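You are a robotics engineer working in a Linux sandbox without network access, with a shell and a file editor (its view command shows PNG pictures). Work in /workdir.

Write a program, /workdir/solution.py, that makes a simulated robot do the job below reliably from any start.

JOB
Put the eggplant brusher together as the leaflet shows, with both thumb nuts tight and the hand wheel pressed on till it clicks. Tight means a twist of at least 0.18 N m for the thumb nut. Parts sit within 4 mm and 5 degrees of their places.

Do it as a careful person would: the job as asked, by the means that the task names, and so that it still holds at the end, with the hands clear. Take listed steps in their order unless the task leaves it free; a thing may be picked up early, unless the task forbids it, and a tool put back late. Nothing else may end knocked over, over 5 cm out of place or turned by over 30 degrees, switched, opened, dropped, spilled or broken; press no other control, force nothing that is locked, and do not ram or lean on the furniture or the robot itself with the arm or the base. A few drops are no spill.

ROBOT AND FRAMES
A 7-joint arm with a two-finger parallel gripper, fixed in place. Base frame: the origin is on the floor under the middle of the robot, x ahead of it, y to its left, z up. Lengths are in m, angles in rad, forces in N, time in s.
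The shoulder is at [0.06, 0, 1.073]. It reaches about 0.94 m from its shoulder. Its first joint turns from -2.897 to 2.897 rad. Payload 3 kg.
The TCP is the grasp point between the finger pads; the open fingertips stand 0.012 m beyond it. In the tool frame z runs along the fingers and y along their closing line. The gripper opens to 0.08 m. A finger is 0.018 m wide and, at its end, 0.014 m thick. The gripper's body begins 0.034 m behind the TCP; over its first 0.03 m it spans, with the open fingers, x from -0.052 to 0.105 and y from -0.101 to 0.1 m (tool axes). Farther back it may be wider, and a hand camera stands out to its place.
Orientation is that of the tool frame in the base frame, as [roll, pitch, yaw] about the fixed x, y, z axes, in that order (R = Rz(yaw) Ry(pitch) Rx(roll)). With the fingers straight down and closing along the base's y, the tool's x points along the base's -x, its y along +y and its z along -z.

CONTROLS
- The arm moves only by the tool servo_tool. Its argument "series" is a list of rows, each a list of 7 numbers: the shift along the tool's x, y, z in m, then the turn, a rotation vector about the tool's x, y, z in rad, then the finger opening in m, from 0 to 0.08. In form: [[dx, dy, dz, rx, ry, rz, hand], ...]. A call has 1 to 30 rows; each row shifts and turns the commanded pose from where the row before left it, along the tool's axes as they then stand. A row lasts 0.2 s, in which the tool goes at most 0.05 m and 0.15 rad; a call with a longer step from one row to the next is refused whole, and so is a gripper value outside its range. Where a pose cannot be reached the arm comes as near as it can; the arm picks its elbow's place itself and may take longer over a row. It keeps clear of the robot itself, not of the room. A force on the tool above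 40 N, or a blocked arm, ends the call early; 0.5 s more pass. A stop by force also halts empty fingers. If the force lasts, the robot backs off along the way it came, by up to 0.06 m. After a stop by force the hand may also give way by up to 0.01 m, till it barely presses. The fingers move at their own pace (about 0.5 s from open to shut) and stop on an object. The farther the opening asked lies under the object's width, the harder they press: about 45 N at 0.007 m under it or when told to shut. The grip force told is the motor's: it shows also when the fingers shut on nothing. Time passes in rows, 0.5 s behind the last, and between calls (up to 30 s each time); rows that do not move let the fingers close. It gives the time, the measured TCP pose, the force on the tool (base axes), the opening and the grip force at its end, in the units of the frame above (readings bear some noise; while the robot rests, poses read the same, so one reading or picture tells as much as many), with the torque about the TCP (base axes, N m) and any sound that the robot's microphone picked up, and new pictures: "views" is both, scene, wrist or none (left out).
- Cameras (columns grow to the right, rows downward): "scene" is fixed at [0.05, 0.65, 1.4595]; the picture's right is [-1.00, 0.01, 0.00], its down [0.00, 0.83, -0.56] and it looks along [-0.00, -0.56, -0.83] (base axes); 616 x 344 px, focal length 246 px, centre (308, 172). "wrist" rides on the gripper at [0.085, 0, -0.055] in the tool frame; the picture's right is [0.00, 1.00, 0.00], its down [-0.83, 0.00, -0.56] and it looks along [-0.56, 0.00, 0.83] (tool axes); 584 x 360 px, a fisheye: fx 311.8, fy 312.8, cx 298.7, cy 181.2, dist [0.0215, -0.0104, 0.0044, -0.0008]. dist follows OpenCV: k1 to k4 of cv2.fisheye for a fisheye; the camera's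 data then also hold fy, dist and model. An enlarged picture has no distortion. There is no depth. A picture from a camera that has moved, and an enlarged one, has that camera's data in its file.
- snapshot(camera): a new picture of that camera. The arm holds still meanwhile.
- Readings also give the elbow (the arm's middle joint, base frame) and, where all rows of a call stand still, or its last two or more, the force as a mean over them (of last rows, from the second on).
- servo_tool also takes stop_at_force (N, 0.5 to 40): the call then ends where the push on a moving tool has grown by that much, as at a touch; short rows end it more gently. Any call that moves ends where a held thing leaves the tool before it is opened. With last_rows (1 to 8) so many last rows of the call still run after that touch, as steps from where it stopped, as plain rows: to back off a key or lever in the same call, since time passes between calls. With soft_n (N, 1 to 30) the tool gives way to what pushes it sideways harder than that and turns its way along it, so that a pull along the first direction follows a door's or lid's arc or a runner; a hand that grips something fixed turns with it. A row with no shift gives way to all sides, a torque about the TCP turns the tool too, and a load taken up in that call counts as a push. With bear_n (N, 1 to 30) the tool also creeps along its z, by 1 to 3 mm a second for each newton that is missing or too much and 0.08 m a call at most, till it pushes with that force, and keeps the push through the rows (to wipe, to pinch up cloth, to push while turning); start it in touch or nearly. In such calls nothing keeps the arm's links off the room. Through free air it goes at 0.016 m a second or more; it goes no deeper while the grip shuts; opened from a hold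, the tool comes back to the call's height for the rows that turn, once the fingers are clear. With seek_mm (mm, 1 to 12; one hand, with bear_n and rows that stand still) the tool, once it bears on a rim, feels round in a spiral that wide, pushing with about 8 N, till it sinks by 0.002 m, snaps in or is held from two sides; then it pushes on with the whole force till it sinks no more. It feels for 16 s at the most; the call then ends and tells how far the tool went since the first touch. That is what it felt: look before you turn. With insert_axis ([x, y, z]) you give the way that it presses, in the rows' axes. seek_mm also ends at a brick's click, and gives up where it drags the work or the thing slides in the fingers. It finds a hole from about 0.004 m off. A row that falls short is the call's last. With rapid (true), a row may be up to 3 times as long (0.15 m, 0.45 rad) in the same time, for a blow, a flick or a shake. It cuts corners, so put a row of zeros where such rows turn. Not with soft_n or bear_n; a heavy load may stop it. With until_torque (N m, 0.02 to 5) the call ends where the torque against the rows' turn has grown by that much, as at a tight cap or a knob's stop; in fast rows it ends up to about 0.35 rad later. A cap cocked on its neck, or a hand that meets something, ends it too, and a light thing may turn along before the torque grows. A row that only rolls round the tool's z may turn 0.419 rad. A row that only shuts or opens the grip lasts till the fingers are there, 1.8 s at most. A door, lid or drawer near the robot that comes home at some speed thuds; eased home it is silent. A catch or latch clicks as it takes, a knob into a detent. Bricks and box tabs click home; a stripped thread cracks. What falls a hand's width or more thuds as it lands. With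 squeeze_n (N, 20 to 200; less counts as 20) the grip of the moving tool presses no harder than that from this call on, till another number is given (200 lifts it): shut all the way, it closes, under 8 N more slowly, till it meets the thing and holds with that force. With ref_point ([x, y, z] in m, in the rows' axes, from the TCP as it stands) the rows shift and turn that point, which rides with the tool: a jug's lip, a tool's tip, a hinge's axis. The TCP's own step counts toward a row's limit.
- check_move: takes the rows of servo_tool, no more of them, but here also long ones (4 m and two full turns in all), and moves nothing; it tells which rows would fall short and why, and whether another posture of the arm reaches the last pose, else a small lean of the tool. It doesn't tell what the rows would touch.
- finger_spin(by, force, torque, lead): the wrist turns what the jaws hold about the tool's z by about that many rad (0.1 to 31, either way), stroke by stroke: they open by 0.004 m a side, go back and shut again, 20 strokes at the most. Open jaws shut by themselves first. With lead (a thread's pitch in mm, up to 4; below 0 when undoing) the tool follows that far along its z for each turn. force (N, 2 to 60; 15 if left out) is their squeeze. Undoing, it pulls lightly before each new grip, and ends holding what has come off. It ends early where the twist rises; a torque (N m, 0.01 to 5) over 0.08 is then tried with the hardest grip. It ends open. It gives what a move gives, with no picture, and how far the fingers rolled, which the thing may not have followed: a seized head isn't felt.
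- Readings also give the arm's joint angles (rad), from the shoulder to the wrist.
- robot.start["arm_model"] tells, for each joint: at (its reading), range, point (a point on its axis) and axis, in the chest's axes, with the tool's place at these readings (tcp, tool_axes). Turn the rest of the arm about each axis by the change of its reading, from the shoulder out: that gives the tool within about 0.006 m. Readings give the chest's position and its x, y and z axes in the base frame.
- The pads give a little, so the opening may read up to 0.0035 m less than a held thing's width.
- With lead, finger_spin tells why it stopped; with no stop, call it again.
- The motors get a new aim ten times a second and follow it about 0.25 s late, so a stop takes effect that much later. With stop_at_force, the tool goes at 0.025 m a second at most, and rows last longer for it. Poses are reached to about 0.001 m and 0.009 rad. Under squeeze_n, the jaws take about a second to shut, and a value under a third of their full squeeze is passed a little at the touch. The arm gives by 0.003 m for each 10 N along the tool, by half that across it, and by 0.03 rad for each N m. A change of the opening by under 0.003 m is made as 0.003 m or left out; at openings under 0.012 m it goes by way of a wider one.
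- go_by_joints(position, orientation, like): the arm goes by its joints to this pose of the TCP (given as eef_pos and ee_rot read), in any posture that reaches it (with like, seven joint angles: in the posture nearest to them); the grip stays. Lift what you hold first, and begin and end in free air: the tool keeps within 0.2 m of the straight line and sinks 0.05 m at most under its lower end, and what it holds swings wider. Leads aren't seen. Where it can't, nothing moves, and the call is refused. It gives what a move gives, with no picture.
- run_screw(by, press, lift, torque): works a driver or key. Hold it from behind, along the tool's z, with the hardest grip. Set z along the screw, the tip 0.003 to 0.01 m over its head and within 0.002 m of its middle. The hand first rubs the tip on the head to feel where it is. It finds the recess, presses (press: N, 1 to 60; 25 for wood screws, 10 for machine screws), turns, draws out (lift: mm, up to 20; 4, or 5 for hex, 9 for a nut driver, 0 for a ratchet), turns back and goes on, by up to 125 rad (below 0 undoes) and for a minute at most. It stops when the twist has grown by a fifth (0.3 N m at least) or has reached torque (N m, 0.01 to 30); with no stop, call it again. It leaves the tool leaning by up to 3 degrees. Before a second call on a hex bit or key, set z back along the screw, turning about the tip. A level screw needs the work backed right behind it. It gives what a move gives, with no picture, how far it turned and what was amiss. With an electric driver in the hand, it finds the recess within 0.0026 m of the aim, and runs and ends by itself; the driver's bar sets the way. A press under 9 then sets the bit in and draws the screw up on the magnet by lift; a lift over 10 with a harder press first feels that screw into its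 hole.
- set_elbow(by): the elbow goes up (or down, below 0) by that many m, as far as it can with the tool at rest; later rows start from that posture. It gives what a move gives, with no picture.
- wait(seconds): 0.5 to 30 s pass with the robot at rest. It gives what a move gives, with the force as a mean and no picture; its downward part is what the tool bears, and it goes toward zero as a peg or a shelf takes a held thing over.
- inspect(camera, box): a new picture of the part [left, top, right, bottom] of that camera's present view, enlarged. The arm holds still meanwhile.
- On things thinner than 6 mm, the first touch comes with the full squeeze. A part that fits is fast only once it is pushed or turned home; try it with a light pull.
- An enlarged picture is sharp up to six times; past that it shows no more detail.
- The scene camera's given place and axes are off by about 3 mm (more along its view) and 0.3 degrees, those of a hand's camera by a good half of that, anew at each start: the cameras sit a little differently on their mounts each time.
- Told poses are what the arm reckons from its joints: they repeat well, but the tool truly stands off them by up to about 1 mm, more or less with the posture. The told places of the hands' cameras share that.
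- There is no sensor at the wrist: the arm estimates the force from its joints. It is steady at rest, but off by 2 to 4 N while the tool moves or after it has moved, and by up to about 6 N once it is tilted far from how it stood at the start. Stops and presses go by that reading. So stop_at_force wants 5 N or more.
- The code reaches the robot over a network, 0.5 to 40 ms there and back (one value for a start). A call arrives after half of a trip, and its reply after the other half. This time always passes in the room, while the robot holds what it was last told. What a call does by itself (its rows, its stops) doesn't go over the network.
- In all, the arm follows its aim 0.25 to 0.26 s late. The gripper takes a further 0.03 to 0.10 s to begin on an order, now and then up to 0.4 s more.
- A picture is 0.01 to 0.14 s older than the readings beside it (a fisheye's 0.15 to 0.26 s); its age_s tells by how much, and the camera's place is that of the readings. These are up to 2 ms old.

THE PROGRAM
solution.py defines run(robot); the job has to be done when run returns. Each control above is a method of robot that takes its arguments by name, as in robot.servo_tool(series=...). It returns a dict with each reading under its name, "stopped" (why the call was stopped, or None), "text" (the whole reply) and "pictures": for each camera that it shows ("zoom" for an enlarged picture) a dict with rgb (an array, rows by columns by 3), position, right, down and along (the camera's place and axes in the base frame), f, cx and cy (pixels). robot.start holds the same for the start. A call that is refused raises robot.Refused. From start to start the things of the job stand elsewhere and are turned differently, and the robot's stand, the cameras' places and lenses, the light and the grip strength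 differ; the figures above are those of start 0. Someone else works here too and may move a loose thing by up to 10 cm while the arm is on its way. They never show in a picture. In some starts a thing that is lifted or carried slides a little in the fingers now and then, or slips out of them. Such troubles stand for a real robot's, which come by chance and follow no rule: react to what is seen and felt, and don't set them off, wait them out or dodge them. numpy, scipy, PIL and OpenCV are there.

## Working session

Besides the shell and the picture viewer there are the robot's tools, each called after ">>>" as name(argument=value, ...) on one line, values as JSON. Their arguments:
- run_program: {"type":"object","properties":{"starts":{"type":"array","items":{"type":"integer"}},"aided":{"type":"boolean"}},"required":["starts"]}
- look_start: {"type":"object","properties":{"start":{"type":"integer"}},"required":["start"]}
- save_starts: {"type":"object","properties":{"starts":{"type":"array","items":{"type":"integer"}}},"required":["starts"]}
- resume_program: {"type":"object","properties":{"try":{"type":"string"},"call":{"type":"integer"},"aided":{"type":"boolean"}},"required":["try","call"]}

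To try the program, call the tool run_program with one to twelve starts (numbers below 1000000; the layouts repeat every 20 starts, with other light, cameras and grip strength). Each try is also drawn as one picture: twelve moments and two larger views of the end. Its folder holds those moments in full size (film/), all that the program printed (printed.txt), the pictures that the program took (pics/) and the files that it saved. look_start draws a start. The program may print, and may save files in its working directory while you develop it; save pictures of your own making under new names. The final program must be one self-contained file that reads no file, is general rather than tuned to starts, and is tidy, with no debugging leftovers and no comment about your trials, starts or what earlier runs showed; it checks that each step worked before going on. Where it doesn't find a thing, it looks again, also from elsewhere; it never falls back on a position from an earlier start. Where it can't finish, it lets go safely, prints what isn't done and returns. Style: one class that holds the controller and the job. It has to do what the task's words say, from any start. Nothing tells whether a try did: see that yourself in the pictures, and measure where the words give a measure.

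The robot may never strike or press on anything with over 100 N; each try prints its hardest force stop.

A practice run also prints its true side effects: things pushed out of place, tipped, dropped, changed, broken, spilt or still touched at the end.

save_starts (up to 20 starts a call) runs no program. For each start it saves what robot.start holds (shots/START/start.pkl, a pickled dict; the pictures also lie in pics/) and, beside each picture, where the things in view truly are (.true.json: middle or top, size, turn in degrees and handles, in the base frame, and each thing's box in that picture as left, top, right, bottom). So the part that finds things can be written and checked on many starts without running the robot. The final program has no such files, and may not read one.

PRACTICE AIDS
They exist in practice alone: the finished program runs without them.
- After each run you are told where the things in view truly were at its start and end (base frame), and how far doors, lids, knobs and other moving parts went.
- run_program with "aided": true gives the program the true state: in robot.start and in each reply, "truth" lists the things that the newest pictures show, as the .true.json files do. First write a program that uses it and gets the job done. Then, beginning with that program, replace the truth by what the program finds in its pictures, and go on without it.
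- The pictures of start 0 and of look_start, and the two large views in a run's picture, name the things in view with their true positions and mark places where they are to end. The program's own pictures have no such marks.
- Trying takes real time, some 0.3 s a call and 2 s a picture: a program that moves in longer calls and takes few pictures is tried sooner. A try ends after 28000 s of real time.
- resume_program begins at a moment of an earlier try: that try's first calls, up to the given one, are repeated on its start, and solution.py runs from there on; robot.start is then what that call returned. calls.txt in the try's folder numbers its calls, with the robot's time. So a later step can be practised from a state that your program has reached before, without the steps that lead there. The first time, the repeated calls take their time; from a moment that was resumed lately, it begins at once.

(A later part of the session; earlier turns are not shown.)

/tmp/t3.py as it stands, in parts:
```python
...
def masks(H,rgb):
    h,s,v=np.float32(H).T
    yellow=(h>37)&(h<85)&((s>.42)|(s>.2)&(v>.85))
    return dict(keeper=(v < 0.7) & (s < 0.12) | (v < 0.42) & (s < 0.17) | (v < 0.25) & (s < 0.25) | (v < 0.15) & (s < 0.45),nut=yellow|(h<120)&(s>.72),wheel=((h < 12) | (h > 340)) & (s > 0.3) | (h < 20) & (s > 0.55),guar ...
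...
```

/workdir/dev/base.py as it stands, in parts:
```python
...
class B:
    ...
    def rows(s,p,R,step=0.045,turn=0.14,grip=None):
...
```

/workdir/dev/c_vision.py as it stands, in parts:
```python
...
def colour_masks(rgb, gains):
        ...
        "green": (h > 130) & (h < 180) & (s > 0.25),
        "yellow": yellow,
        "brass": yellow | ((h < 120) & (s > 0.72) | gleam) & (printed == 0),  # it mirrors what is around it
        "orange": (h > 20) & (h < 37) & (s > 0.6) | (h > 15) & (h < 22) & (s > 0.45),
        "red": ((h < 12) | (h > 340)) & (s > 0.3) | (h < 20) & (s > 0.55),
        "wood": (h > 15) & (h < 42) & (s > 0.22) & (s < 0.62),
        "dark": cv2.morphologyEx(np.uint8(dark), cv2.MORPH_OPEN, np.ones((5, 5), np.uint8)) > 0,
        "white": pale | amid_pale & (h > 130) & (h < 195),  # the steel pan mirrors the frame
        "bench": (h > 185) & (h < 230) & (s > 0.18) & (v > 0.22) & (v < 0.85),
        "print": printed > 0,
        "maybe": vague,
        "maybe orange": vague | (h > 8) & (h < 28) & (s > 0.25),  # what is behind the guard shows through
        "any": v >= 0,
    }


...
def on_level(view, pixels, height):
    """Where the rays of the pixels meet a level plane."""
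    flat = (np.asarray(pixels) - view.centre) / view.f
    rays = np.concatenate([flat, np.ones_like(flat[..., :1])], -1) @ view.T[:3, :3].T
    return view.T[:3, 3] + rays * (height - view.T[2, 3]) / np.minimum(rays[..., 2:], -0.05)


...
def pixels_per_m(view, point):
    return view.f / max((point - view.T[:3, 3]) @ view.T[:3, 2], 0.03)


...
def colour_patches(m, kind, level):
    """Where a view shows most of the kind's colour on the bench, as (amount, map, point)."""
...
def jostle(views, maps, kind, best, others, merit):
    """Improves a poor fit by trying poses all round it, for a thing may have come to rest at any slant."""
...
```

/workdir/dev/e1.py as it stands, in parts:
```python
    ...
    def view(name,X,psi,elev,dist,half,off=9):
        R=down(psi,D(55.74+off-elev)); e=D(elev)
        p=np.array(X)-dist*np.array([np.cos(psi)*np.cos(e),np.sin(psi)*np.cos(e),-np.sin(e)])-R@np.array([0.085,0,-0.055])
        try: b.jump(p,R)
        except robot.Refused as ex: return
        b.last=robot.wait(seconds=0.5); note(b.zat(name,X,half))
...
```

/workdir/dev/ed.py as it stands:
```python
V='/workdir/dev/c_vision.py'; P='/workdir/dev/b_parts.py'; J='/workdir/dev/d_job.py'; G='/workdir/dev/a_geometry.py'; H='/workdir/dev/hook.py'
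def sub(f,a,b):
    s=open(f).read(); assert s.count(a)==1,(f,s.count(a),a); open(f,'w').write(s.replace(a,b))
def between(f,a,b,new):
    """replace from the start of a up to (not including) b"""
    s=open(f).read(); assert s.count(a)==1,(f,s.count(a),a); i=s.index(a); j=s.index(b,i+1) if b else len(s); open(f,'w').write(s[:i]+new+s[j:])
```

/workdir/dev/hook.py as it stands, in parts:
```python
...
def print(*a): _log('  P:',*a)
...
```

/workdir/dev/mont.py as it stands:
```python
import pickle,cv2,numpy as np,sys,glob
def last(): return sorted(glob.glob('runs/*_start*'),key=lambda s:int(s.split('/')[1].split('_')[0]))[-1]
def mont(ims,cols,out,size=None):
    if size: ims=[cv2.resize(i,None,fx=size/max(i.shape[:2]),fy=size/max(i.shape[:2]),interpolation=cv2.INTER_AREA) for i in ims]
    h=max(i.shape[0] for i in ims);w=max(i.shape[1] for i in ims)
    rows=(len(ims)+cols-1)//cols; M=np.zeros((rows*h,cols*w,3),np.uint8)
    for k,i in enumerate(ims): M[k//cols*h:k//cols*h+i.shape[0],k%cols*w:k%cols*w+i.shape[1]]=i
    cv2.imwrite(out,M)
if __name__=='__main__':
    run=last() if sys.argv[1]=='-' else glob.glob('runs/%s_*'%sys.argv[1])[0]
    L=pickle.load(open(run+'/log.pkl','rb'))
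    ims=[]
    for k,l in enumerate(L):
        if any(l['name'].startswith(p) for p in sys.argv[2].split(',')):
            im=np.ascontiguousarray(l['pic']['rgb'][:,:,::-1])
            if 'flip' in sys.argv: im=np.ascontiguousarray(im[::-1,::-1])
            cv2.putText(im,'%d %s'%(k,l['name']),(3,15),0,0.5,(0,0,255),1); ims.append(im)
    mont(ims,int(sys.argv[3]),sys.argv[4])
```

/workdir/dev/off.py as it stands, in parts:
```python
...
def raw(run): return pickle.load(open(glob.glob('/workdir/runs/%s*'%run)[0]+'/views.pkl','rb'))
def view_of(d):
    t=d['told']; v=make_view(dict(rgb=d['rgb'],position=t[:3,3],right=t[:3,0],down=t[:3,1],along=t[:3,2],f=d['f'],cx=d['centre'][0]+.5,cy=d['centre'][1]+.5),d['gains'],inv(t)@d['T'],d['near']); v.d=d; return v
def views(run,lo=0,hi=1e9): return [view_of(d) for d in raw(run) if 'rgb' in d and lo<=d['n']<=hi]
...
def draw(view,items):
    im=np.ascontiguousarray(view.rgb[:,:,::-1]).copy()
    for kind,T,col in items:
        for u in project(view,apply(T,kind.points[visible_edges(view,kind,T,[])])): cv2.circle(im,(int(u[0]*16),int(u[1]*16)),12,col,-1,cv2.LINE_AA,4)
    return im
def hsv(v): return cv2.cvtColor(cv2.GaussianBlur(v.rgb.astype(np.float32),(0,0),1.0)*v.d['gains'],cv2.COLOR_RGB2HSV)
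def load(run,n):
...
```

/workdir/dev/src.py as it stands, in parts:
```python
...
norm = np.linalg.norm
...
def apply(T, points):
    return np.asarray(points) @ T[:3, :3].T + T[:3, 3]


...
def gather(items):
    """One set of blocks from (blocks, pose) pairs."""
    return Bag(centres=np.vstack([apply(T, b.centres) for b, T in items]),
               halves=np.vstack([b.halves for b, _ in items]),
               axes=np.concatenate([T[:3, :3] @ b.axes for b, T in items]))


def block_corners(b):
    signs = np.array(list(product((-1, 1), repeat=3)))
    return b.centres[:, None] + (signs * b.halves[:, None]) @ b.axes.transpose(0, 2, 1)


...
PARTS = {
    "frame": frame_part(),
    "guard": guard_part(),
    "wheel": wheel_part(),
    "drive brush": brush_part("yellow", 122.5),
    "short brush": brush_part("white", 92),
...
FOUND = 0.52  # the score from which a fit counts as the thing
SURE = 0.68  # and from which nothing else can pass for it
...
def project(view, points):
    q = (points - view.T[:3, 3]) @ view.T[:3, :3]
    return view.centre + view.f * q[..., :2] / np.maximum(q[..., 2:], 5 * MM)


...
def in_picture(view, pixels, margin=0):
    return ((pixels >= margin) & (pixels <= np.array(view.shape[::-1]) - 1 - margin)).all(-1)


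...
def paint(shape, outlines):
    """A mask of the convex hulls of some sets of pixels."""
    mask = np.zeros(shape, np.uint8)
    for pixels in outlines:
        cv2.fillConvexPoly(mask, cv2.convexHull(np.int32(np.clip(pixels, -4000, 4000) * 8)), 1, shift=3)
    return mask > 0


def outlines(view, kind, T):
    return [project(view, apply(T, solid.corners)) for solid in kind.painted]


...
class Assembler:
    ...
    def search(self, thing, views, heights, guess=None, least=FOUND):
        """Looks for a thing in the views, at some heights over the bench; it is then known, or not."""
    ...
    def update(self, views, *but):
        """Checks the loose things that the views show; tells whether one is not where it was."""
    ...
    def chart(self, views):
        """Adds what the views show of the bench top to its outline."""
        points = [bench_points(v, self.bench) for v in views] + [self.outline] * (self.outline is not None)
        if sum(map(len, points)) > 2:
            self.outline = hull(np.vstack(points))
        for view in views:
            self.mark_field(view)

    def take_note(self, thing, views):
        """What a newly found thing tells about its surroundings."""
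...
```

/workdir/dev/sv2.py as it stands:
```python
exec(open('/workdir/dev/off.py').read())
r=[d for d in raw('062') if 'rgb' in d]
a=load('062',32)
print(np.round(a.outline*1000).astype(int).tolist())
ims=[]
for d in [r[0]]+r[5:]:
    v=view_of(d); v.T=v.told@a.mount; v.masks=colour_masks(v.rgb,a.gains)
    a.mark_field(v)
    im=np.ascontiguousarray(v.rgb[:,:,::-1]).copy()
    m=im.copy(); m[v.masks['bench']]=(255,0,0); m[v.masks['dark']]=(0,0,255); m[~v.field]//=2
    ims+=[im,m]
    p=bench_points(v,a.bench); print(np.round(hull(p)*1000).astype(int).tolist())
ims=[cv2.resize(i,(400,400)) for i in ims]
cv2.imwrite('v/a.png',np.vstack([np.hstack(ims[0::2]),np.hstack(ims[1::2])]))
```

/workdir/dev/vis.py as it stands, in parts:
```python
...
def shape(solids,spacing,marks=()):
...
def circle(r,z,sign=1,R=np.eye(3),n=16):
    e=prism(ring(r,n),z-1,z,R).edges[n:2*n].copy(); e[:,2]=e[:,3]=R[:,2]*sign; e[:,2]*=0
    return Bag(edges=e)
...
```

View /workdir/v/a.png

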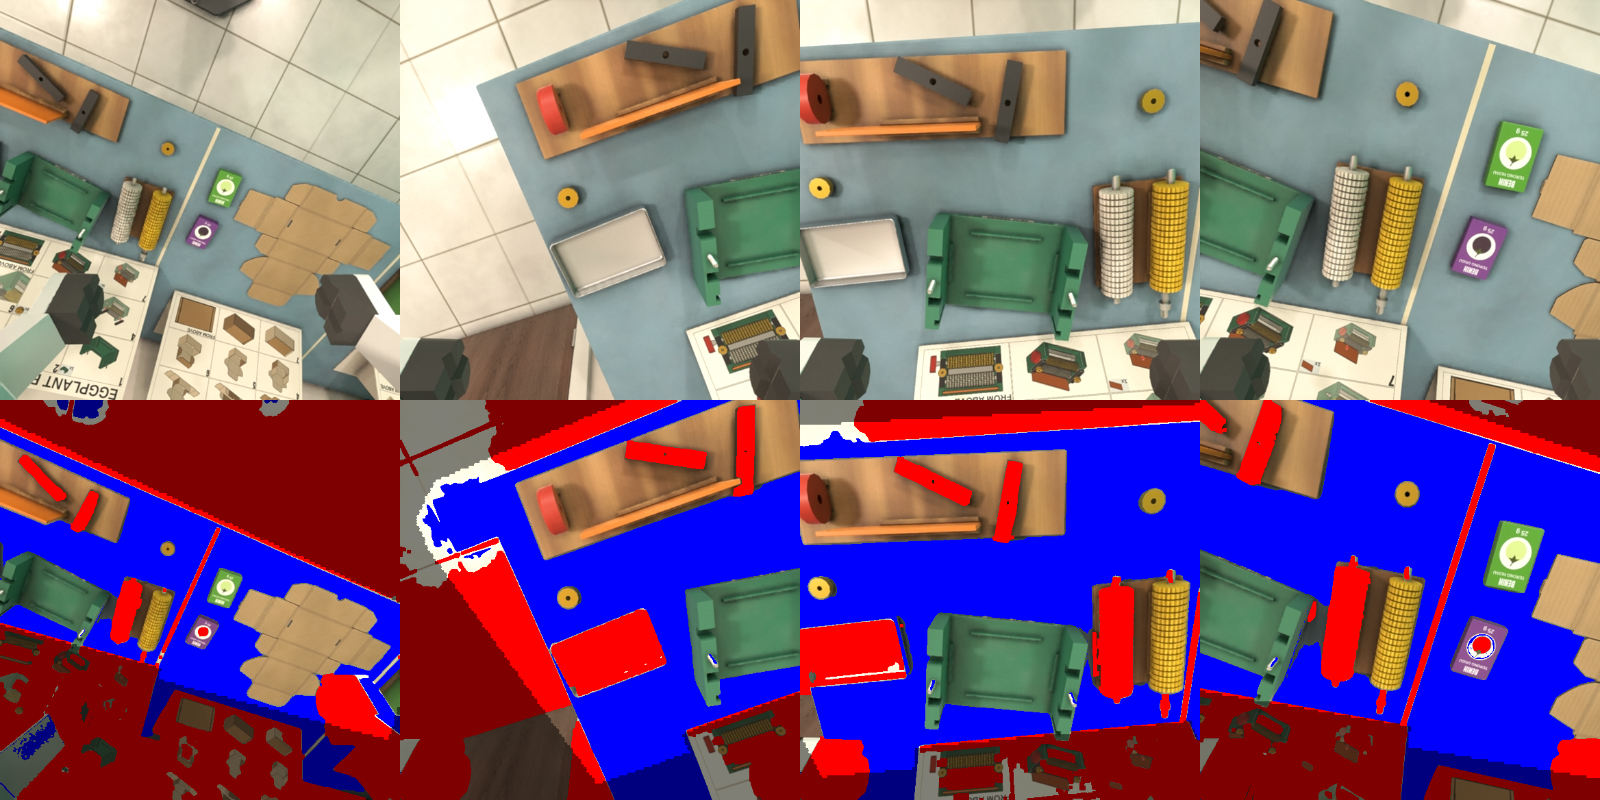

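```bash
cd /workdir && export OMP_NUM_THREADS=1 && cat > dev/sv3.py <<'E'
exec(open('/workdir/dev/off.py').read())
_NAME={'frame':'brusher frame','guard':'splash guard','wheel':'hand wheel','pan':'dirt pan','keeper':'bearing keeper','nut':'thumb nut','board':'fittings board','packet':'seed packet'}
def cases():
    out=[]
    for d in sorted(glob.glob('/workdir/runs/*')):
        ns=sorted(int(os.path.basename(f)[6:-4]) for f in glob.glob(d+'/state_*.pkl'))
        if ns and os.path.exists(d+'/views.pkl') and ns[0]<70: out.append((os.path.basename(d),ns[0]))
    return out
def prep():
    res={}
    for run,n in cases():
        try: r=[d for d in raw(run) if 'rgb' in d and d['n']<=n]
        except Exception as e: continue
        sv=[d for d in r if d['outline'] is not None and [x for x,_ in d['things']]==['frame']]
        wide=[d for d in r if not d['things']]
        if len(sv)<3 or not wide or not sv[2].get('truth'): continue
        truth={}
        for d in r: truth.update(d.get('truth') or {})
        start=run.split('start')[1]
        res[start]=dict(run=run,n=n,wide=wide[-1],sv=sv[:3],truth=truth)
    pickle.dump(res,open('/workdir/dev/surveys.pkl','wb')); print(len(res),sorted(res,key=int))
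def one(c):
    a=load(c['run'],c['n']); F=c['sv'][0]['things'][0][1]
    for t in a.things: t.T=None
    a.frame.T=F; a.fixtures=[]; a.leaflet.T=None; a.outline=None
    a.chart([view_of(c['wide'])])
    vs=[view_of(d) for d in c['sv']]
    a.chart(vs); a.update(vs)
    for least,thing in product((SURE,FOUND),a.things):
        if thing.T is None and a.search(thing,vs,np.arange(0,0.021,0.004),least=least): a.take_note(thing,vs)
    out=[]
    for t in a.things:
        tr=c['truth'].get(_NAME.get(t.name,t.name),[])
        if t.T is None: out.append(t.name+':?')
        elif tr:
            e=min(norm(apply(t.T,t.kind.middle)-x['centre']) for x in tr)*1000
            if e>14: out.append('%s:%.0f'%(t.name,e))
    return a,vs,out
if __name__=='__main__':
    if sys.argv[1]=='prep': prep()
    else:
        S=pickle.load(open('/workdir/dev/surveys.pkl','rb')); keys=sorted(S,key=int)
        keys=keys[int(sys.argv[2])::2] if sys.argv[1]=='half' else sys.argv[1:]
        for k in keys:
            t=time.time(); a,vs,out=one(S[k]); print(k,'area %.3f'%cv2.contourArea(np.float32(a.outline)),' '.join(out),'%.0fs'%(time.time()-t),flush=True)
E
python3 dev/sv3.py prep; ls -la dev/surveys.pkl; python3 dev/sv3.py 424
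```

```text
111 ['0', '221', '222', '223', '225', '226', '241', '243', '244', '245', '247', '248', '249', '250', '251', '252', '260', '261', '262', '263', '264', '265', '266', '268', '273', '274', '275', '276', '277', '278', '279', '280', '281', '282', '283', '284', '285', '286', '287', '288', '289', '290', '291', '292', '294', '295', '297', '298', '299', '300', '301', '302', '303', '304', '305', '306', '307', '308', '309', '310', '311', '312', '313', '314', '315', '316', '317', '318', '319', '320', '321', '322', '324', '325', '334', '335', '340', '341', '342', '343', '344', '345', '346', '347', '348', '349', '353', '356', '380', '382', '386', '387', '389', '390', '393', '395', '396', '397', '398', '399', '400', '401', '403', '404', '405', '406', '407', '408', '409', '410', '424']
-rw-r--r-- 1 agent agent 455908524 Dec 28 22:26 dev/surveys.pkl
424 area 0.855 keeper:211 17s
```

```bash
cd /workdir && export OMP_NUM_THREADS=1 && cp dev/c_vision.py dev/c_vision_a.bak && cp dev/d_job.py dev/d_job_a.bak && python3 - <<'E'
exec(open('dev/ed.py').read())
sub(V,'''(s > 0.18) & (v > 0.22) & (v < 0.85),''','''(s > 0.18) & (v > 0.22) & (v < 0.85) & ~glare,''')
E
python3 dev/sv3.py 424; python3 dev/sv2.py | tail -4 | cut -c1-300
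```

```text
424 area 0.827  10s
[[1067, 931], [69, 1562], [65, 1564], [-104, 1010], [-105, 1005], [-111, 899], [-115, 845], [-116, 825], [-116, 821], [-111, 814], [-105, 808], [-79, 782], [242, 460], [414, 287], [517, 184], [523, 179], [525, 178], [528, 182], [645, 319], [655, 330], [793, 492]]
[[983, 456], [976, 470], [967, 489], [950, 525], [920, 588], [917, 595], [916, 597], [676, 607], [666, 601], [450, 441], [440, 434], [412, 311], [430, 272], [431, 270], [611, 94], [613, 91], [616, 90], [617, 90]]
[[963, 486], [959, 491], [956, 495], [935, 518], [910, 545], [909, 547], [505, 810], [497, 799], [307, 547], [292, 528], [256, 480], [250, 472], [243, 463], [242, 462], [243, 461], [244, 460], [252, 452], [255, 448], [562, 140], [571, 132], [572, 133], [576, 135], [704, 211], [726, 223], [756, 242],
[[730, 556], [575, 897], [573, 898], [561, 905], [551, 911], [351, 996], [285, 918], [231, 835], [155, 676], [155, 674], [152, 667], [149, 658], [145, 648], [126, 590], [124, 586], [123, 582], [127, 578], [142, 562], [329, 371], [331, 369], [371, 346], [378, 342], [380, 341], [534, 333], [537, 336],
```

```bash
cd /workdir && export OMP_NUM_THREADS=1 && python3 - <<'E'
exec(open('dev/ed.py').read())
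between(V,'def colour_patches(','def jostle(','''def colour_patches(m, kind, level):
    """Where a view shows most of the kind's colour on the bench, as (rank, map, point).

    A patch that goes on beyond the bench ranks low, since it may be the floor.
    """
    width = max(3, int(0.6 * kind.size * m.scale * pixels_per_m(m.view, on_level(m.view, m.view.centre, level))))
    field = cv2.resize(np.float32(m.view.field), m.own.shape[::-1])
    amount = cv2.blur(m.own * field, (width, width), borderType=cv2.BORDER_CONSTANT)
    beyond = cv2.blur(m.own * (1 - field), (2 * width, 2 * width))
    rank = amount * (amount > 0.04) / (1 + 6 * beyond)
    for _ in range(4):
        _, value, _, at = cv2.minMaxLoc(rank)
        cv2.circle(rank, at, int(1.3 * width), 0, -1)
        if value > 0:
            yield value, m, on_level(m.view, np.array(at) / m.scale, level + kind.height / 2)


''')
E
python3 dev/sv3.py 424; sed -i 's/(v < 0.85) & ~glare,/(v < 0.85),/' dev/c_vision.py; python3 dev/sv3.py 424;  sed -i 's/(v > 0.22) & (v < 0.85),/(v > 0.22) \& (v < 0.85) \& ~glare,/' dev/c_vision.py; grep -n '"bench":' dev/c_vision.py
```

```text
424 area 0.827  12s
424 area 0.855  11s
46:        "bench": (h > 185) & (h < 230) & (s > 0.18) & (v > 0.22) & (v < 0.85) & ~glare,
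```

```bash
cd /workdir && export OMP_NUM_THREADS=1 && (python3 dev/sv3.py half 0 > v/sv0.txt 2>&1 & python3 dev/sv3.py half 1 > v/sv1.txt 2>&1; wait); cat v/sv0.txt v/sv1.txt | grep ':' ; cat v/sv0.txt v/sv1.txt | wc -l
```

```text
Still running in the background as job /tmp/bash_jobs.1000/5e9f9bc5d2ab (pid 17452).
```

```bash
cat /tmp/bash_jobs.1000/5e9f9bc5d2ab/stdout; cd /workdir; cat v/sv0.txt v/sv1.txt | awk '{print $3}' | sort -n | awk '{a[NR]=$1} END{print a[1],a[int(NR/4)],a[int(NR/2)],a[int(3*NR/4)],a[NR-3],a[NR-2],a[NR-1],a[NR]}'
```

```text
241 area 0.491 board:20 12s
283 area 0.489 packet:130 15s
291 area 0.465 nut:161 10s
303 area 0.497 packet:129 10s
319 area 0.487 keeper:232 16s
403 area 0.420 packet:129 11s
223 area 0.762 packet:129 10s
226 area 0.447 keeper:205 10s
243 area 0.488 packet:129 9s
263 area 0.512 packet:128 9s
343 area 0.492 packet:128 10s
111
0.400 0.463 0.481 0.541 0.863 0.864 0.870 1.029
```

```bash
cd /workdir && export OMP_NUM_THREADS=1 && cat > dev/sv4.py <<'E'
import sys; keys=sys.argv[1:]; __name__='x'
exec(open('/workdir/dev/sv3.py').read())
S=pickle.load(open('/workdir/dev/surveys.pkl','rb')); rows=[]
for k in keys:
    a,vs,out=one(S[k]); print(k,S[k]['run'],out); os.system('grep -m2 "^survey" /workdir/runs/%s/log.txt'%S[k]['run'])
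    ims=[]
    for v in vs:
        im=draw(v,[(t.kind,t.T,(255,0,255) if t.name in [o.split(':')[0] for o in out] else (255,255,0)) for t in a.things if t.T is not None]); im[~v.field]//=2
        ims.append(cv2.resize(im,(440,440),interpolation=cv2.INTER_AREA))
    rows.append(np.hstack(ims))
cv2.imwrite('v/a.png',np.vstack(rows))
E
python3 dev/sv4.py 291 319 226 283
```

```text
survey #22-32 12.9s fra:1 gua:1 boa:7 whe:1 dri:1 sho:2 pan:4 kee:1 kee:1 nut:1 nut:161 pac:2 pac:1 d3
survey #25-35 16.2s fra:0 gua:0 boa:8 whe:0 dri:1 sho:1 pan:2 kee:1 kee:0 nut:0 nut:1 pac:1 pac:1 d3
survey #379-389 1.7s fra:0 gua:0 boa:8 pac:1 pac:130 d90
survey #28-44 12.7s fra:1 gua:1 boa:8 whe:5 dri:1 sho:2 pan:1 kee:2 kee:1 nut:0 nut:1 pac:2 pac:2 d5
survey #22-32 16.8s fra:2 gua:1 boa:8 whe:2 dri:4 sho:2 pan:1 kee:2 kee:2 nut:1 nut:2 pac:130 pac:2 d3
291 039_start291 ['nut:161']
319 047_start319 ['keeper:232']
226 025_start226 ['keeper:205']
283 039_start283 ['packet:130']
```

View /workdir/v/a.png

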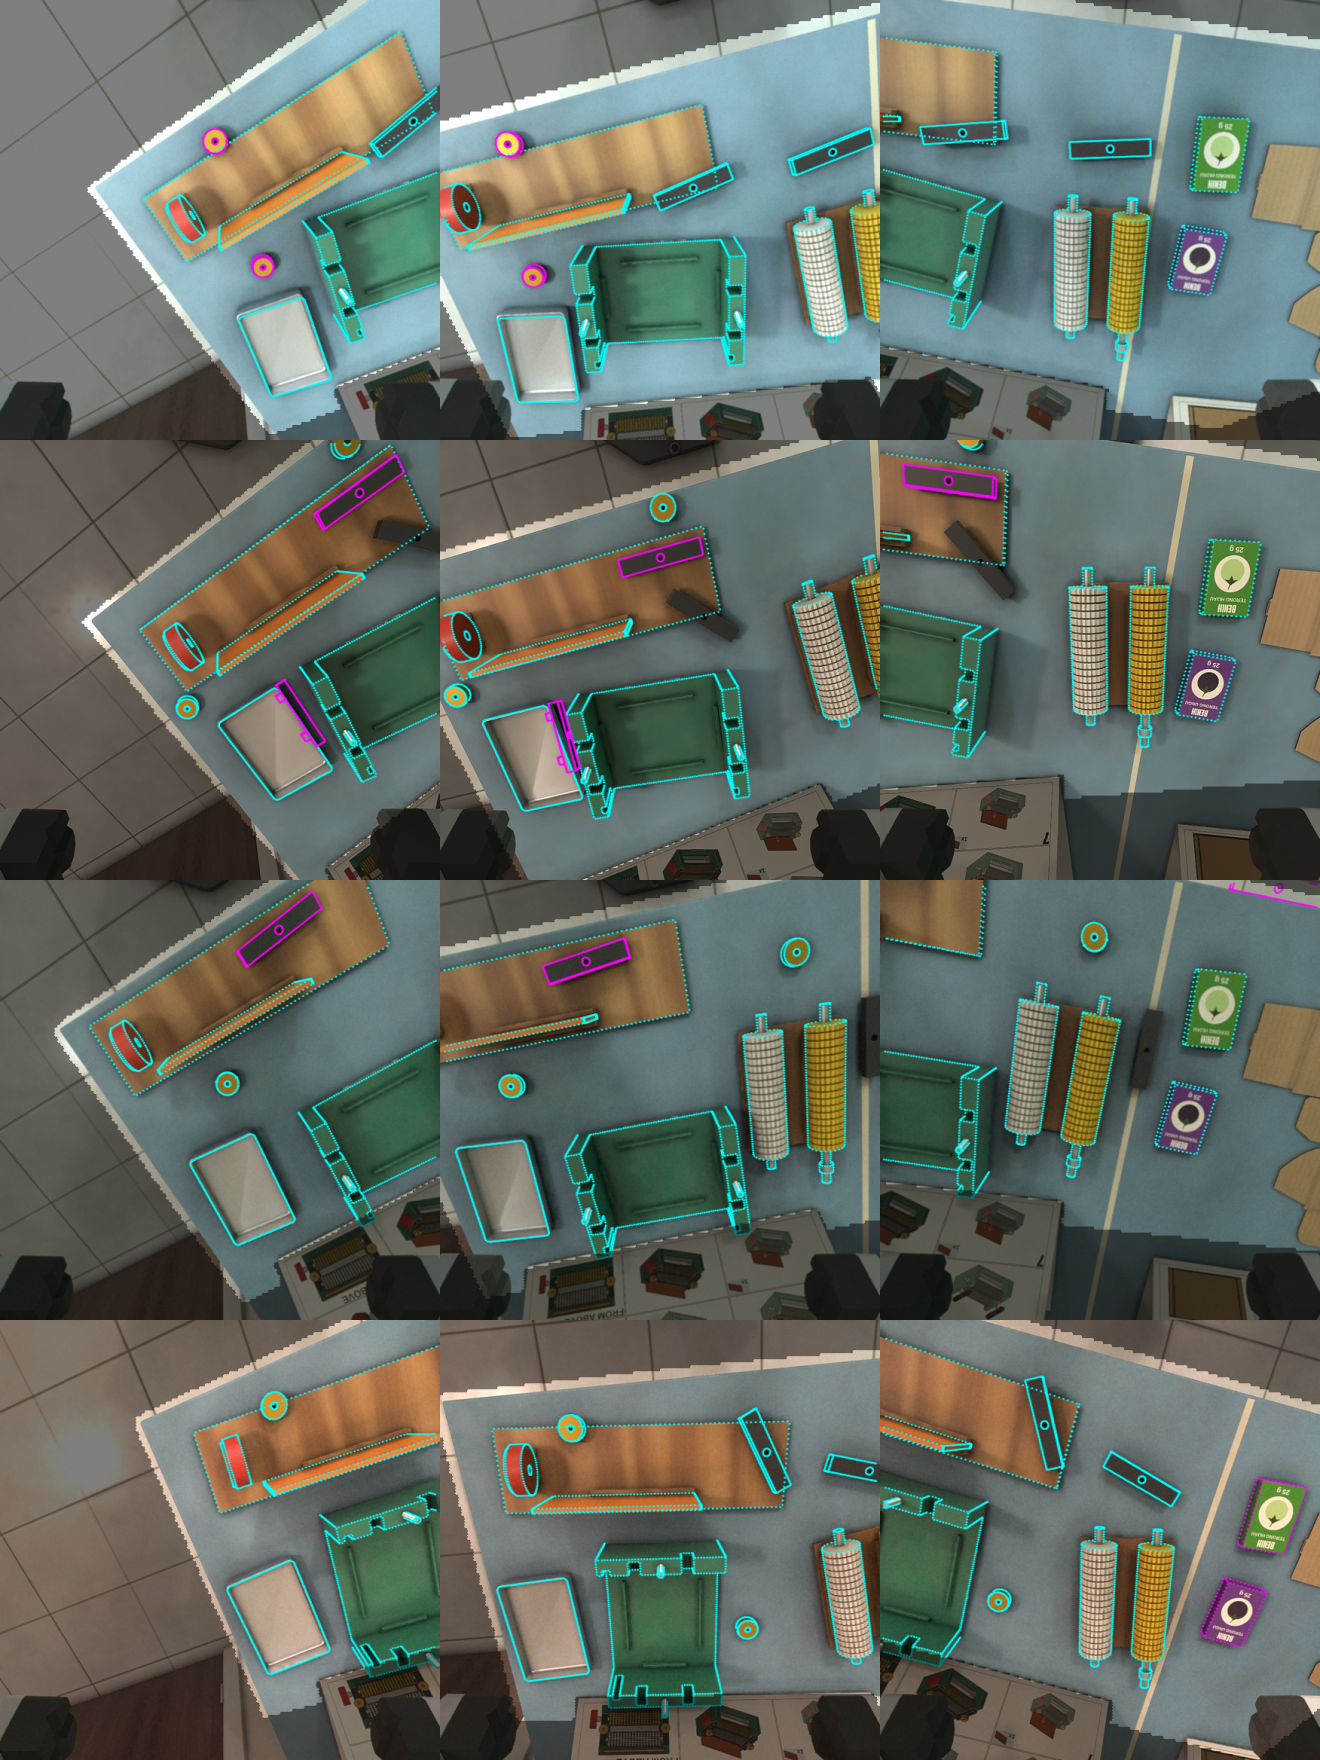

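```bash
cd /workdir && export OMP_NUM_THREADS=1 && cat > dev/ks.py <<'E'
exec(open('/workdir/dev/off.py').read())
K=PARTS['keeper']; res=[]
for d in sorted(glob.glob('/workdir/runs/0[3-6]*')):
    if not os.path.exists(d+'/views.pkl'): continue
    try: r=pickle.load(open(d+'/views.pkl','rb'))
    except Exception: continue
    for x in r:
        if 'rgb' not in x or not x.get('truth'): continue
        ks=[T for n,T in x['things'] if n=='keeper']; tag='free'
        if x['held'] and x['held'][0]=='keeper': continue
        tr=x['truth'].get('bearing keeper',[])
        ks=[T for T in ks if tr and min(norm(apply(T,K.middle)-t['centre']) for t in tr)<0.004]
        if not ks: continue
        t=x['told']; v=Bag(T=x['T'],centre=x['centre'],f=x['f'],shape=x['rgb'].shape[:2])
        H=None
        for T in ks:
            pts=project(v,apply(T,K.corners))
            if not in_picture(v,pts).all(): continue
            m=cv2.erode(np.uint8(paint(v.shape,outlines(v,K,T))),np.ones((5,5),np.uint8))>0
            others=[(x['near'],np.eye(4))]+[((PARTS.get(n)).blocks,U) for n,U in x['things'] if n in('guard','wheel','nut','frame') and T[2,3]-x['bench']<0.04 or n=='nut']
            if x['held']: continue
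            c=block_corners(gather(others)); c=c[((c-v.T[:3,3])@v.T[:3,2]).min(1)>0.005]
            m&=~paint(v.shape,project(v,c))
            if m.sum()<200: continue
            if H is None: H=cv2.cvtColor(cv2.GaussianBlur(x['rgb'].astype(np.float32),(0,0),1.0)*x['gains'],cv2.COLOR_RGB2HSV)
            p=H[m]; res.append((os.path.basename(d),x['n'],np.median(p[:,2]),np.percentile(p[:,2],85),np.median(p[:,1]),T[2,3]-x['bench']))
pickle.dump(res,open('/workdir/v/ks.pkl','wb'))
a=np.array([r[2:] for r in res]); print(len(a))
for i,n in enumerate(('v med','v85','s med')): print(n,np.round(np.percentile(a[:,i],[1,10,50,90,97,99,99.7,100]),2))
print([(r[0],r[1],round(float(r[2]),2),round(float(r[5]),3)) for r in sorted(res,key=lambda r:-r[2])[:25]])
E
time python3 dev/ks.py
```

```text
4105
v med [0.12 0.17 0.22 0.28 0.32 0.36 0.41 0.8 ]
v85 [0.16 0.19 0.24 0.33 0.37 0.43 0.51 0.9 ]
s med [0.03 0.04 0.06 0.12 0.16 0.21 0.3  0.7 ]
[('051_start349', 435, 0.8, 0.066), ('047_start310', 447, 0.61, 0.066), ('056_start387', 147, 0.57, -0.0), ('033_start268', 426, 0.42, 0.066), ('036_start288', 110, 0.42, 0.005), ('047_start312', 110, 0.42, 0.005), ('040_start295', 938, 0.42, 0.02), ('040_start295', 922, 0.42, 0.02), ('032_start264', 556, 0.42, 0.066), ('040_start295', 1018, 0.42, 0.02), ('040_start295', 954, 0.42, 0.02), ('042_start306', 165, 0.41, -0.0), ('040_start295', 970, 0.41, 0.02), ('031_start248', 110, 0.41, 0.004), ('051_start347', 110, 0.41, 0.007), ('040_start295', 1002, 0.41, 0.02), ('040_start295', 986, 0.41, 0.02), ('040_start295', 886, 0.41, 0.02), ('040_start295', 904, 0.4, 0.02), ('032_start268', 115, 0.4, 0.003), ('036_start277', 123, 0.39, -0.001), ('042_start308', 177, 0.39, 0.004), ('056_start396', 111, 0.39, 0.001), ('042_start308', 110, 0.38, 0.004), ('032_start264',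 582, 0.38, 0.066)]
real	0m50.138s
user	0m41.573s
sys	0m7.973s
```

```bash
cd /workdir && export OMP_NUM_THREADS=1 && grep -n '"dark"\|\.seen\|\.filled' dev/[abcd]_*.py | grep -v hold.seen; cat > dev/ks2.py <<'E'
exec(open('/workdir/dev/off.py').read())
res=sorted(pickle.load(open('/workdir/v/ks.pkl','rb')),key=lambda r:-r[3]); seen=set(); ims=[]
for r in res:
    if r[0] in seen: continue
    seen.add(r[0]); v=views(r[0],r[1],r[1])[0]; h,s,val=cv2.split(hsv(v))
    im=np.ascontiguousarray(v.rgb[:,:,::-1]); m=im.copy(); m[v.masks['dark']]=(0,255,255); m[v.masks['dark']&(val<0.46)]=(0,0,255)
    ims.append(np.vstack([cv2.resize(x,(260,260),interpolation=cv2.INTER_AREA) for x in(im,m)]))
    if len(ims)==12: break
cv2.imwrite('v/a.png',np.vstack([np.hstack(ims[:6]),np.hstack(ims[6:])]))
E
python3 dev/ks2.py
```

```text
dev/b_parts.py:124:    return part("dark", [box(*row) for row in bulk], bulk, 1.5, yaws=360, holes=[hole(4, 20, 1), hole(4, 8, -1)],
dev/c_vision.py:44:        "dark": cv2.morphologyEx(np.uint8(dark), cv2.MORPH_OPEN, np.ones((5, 5), np.uint8)) > 0,
dev/c_vision.py:397:        return fit.score + 0.1 * min(fit.seen, 1.5) - 0.3 * (not possible(fit))
dev/c_vision.py:411:    return best if best.score > least and best.seen > 0.3 and possible(best) else None
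dev/d_job.py:370:            elif fit.seen > 0.4 and fit.score > FOUND:
dev/d_job.py:910:        if fit.seen < 0.25:
```

View /workdir/v/a.png

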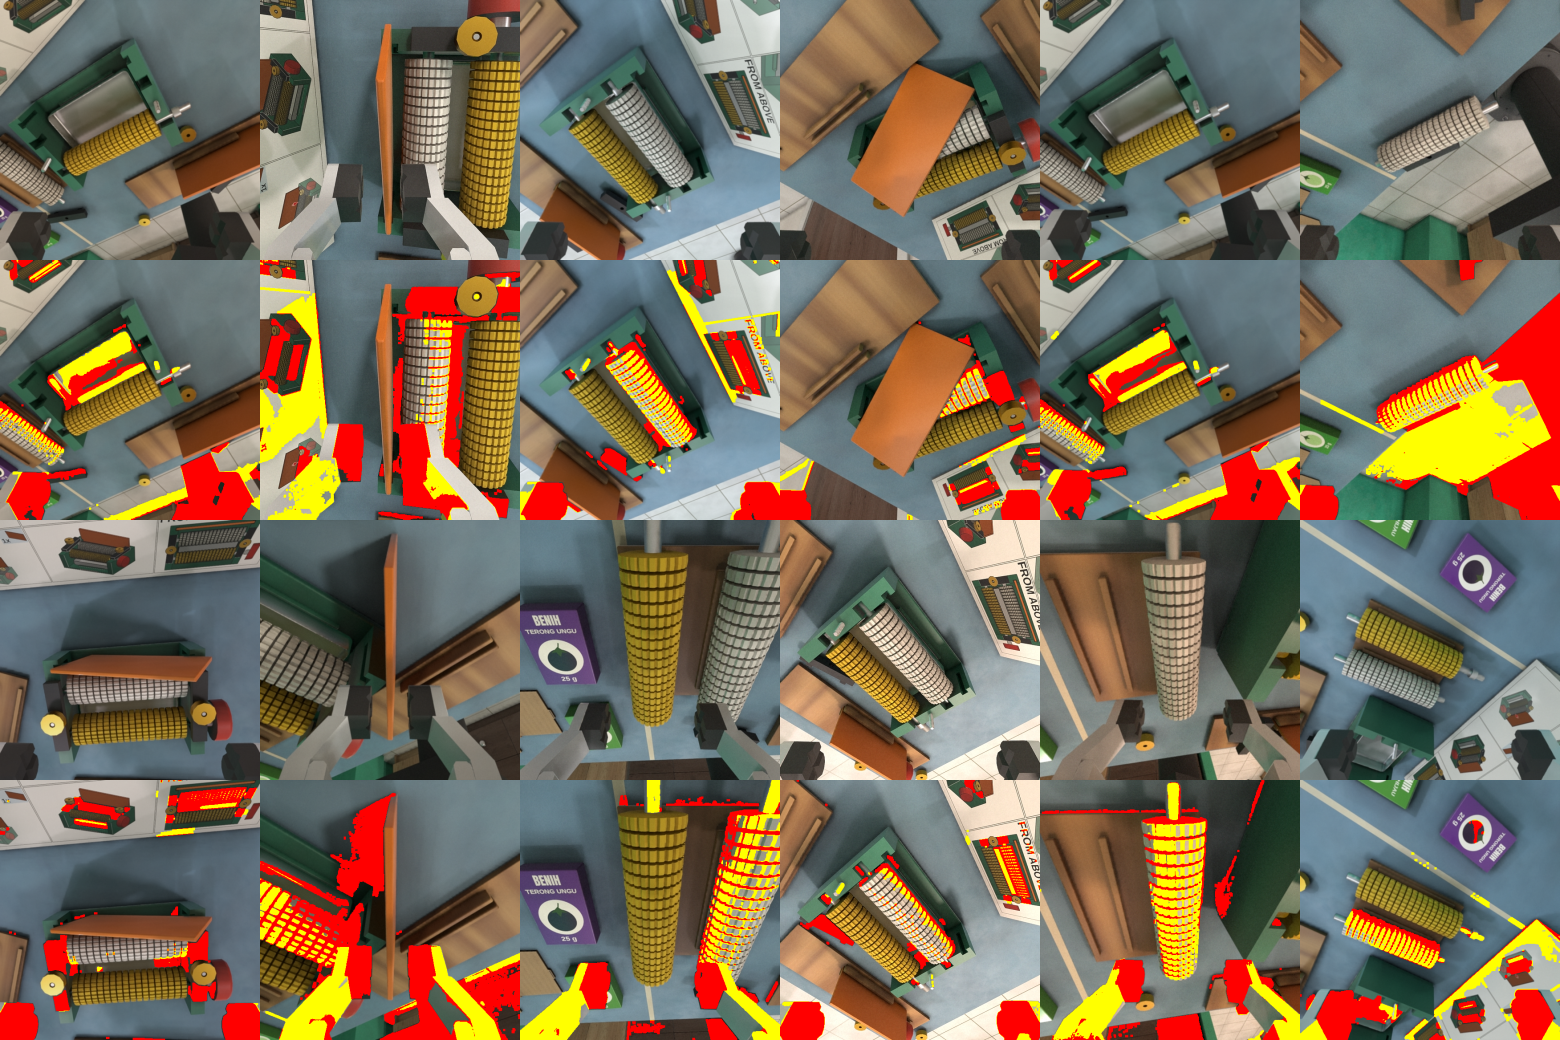

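```bash
cd /workdir && export OMP_NUM_THREADS=1 && cat > dev/ks.py <<'E'
exec(open('/workdir/dev/off.py').read())
K=PARTS['keeper']; res=[]
for d in sorted(glob.glob('/workdir/runs/0[2-6]*')):
    if not os.path.exists(d+'/views.pkl'): continue
    try: r=pickle.load(open(d+'/views.pkl','rb'))
    except Exception: continue
    for x in r:
        if 'rgb' not in x or not x.get('truth') or 'near' not in x: continue
        ks=[T for n,T in x['things'] if n=='keeper']
        if x['held'] and x['held'][0]=='keeper': ks=[x['tool']@x['held'][1]]
        elif x['held']: continue
        tr=x['truth'].get('bearing keeper',[])
        ks=[T for T in ks if tr and min(norm(apply(T,K.middle)-t['centre']) for t in tr)<0.004]
        if not ks: continue
        v=Bag(T=x['T'],centre=x['centre'],f=x['f'],shape=x['rgb'].shape[:2])
        H=None
        for T in ks:
            pts=project(v,apply(T,K.corners))
            if not in_picture(v,pts).any(): continue
            m=cv2.erode(np.uint8(paint(v.shape,outlines(v,K,T))),np.ones((5,5),np.uint8))>0
            others=[(x['near'],np.eye(4))]+[((PARTS.get(n)).blocks,U) for n,U in x['things'] if n in PARTS and n not in('keeper','board')]
            c=block_corners(gather(others)); c=c[(((c-v.T[:3,3])@v.T[:3,2]).min(1)>0.005)&(c[...,2].max(1)>apply(T,K.corners)[:,2].max())]
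            m&=~paint(v.shape,project(v,c))
            if m.sum()<300: continue
            if H is None: H=cv2.cvtColor(cv2.GaussianBlur(x['rgb'].astype(np.float32),(0,0),1.0)*x['gains'],cv2.COLOR_RGB2HSV)
            p=H[m]; res.append((os.path.basename(d),x['n'],np.median(p[:,2]),np.mean((p[:,2]>0.45)&(p[:,1]<0.12)),np.median(p[:,1]),T[2,3]-x['bench']))
pickle.dump(res,open('/workdir/v/ks.pkl','wb'))
a=np.array([r[2:] for r in res]); print(len(a))
for i,n in enumerate(('v med','bright share','s med')): print(n,np.round(np.percentile(a[:,i],[1,10,50,90,97,99,99.7,100]),2))
print([(r[0],r[1],round(float(r[3]),2),round(float(r[5]),3)) for r in sorted(res,key=lambda r:-r[3])[:25]])
E
python3 dev/ks.py; python3 dev/ks2.py
```

```text
7637
v med [0.1  0.15 0.21 0.28 0.33 0.36 0.41 0.81]
bright share [0.   0.   0.   0.   0.04 0.14 0.25 1.  ]
s med [0.03 0.04 0.06 0.13 0.21 0.36 0.48 0.75]
[('023_start0', 80, 1.0, 0.006), ('047_start321', 44, 0.97, 0.006), ('029_start241', 44, 0.96, 0.006), ('047_start310', 447, 0.89, 0.066), ('051_start341', 44, 0.66, 0.007), ('036_start281', 44, 0.61, 0.006), ('025_start221', 44, 0.57, 0.006), ('036_start277', 84, 0.44, -0.001), ('036_start281', 414, 0.41, 0.066), ('047_start318', 111, 0.39, -0.0), ('047_start312', 110, 0.35, 0.005), ('031_start250', 123, 0.34, 0.003), ('042_start313', 407, 0.32, 0.066), ('039_start299', 122, 0.31, 0.006), ('031_start247', 509, 0.3, 0.066), ('042_start306', 165, 0.3, -0.0), ('025_start222', 268, 0.3, 0.126), ('051_start347', 403, 0.28, 0.066), ('051_start344', 123, 0.27, 0.007), ('025_start222', 270, 0.27, 0.126), ('025_start222', 274, 0.27, 0.102), ('036_start284', 122, 0.26, 0.006), ('042_start313', 187, 0.26, 0.128), ('042_start307', 386, 0.25, 0.066), ('036_start277', 123, 0.25, -0.001)]
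```

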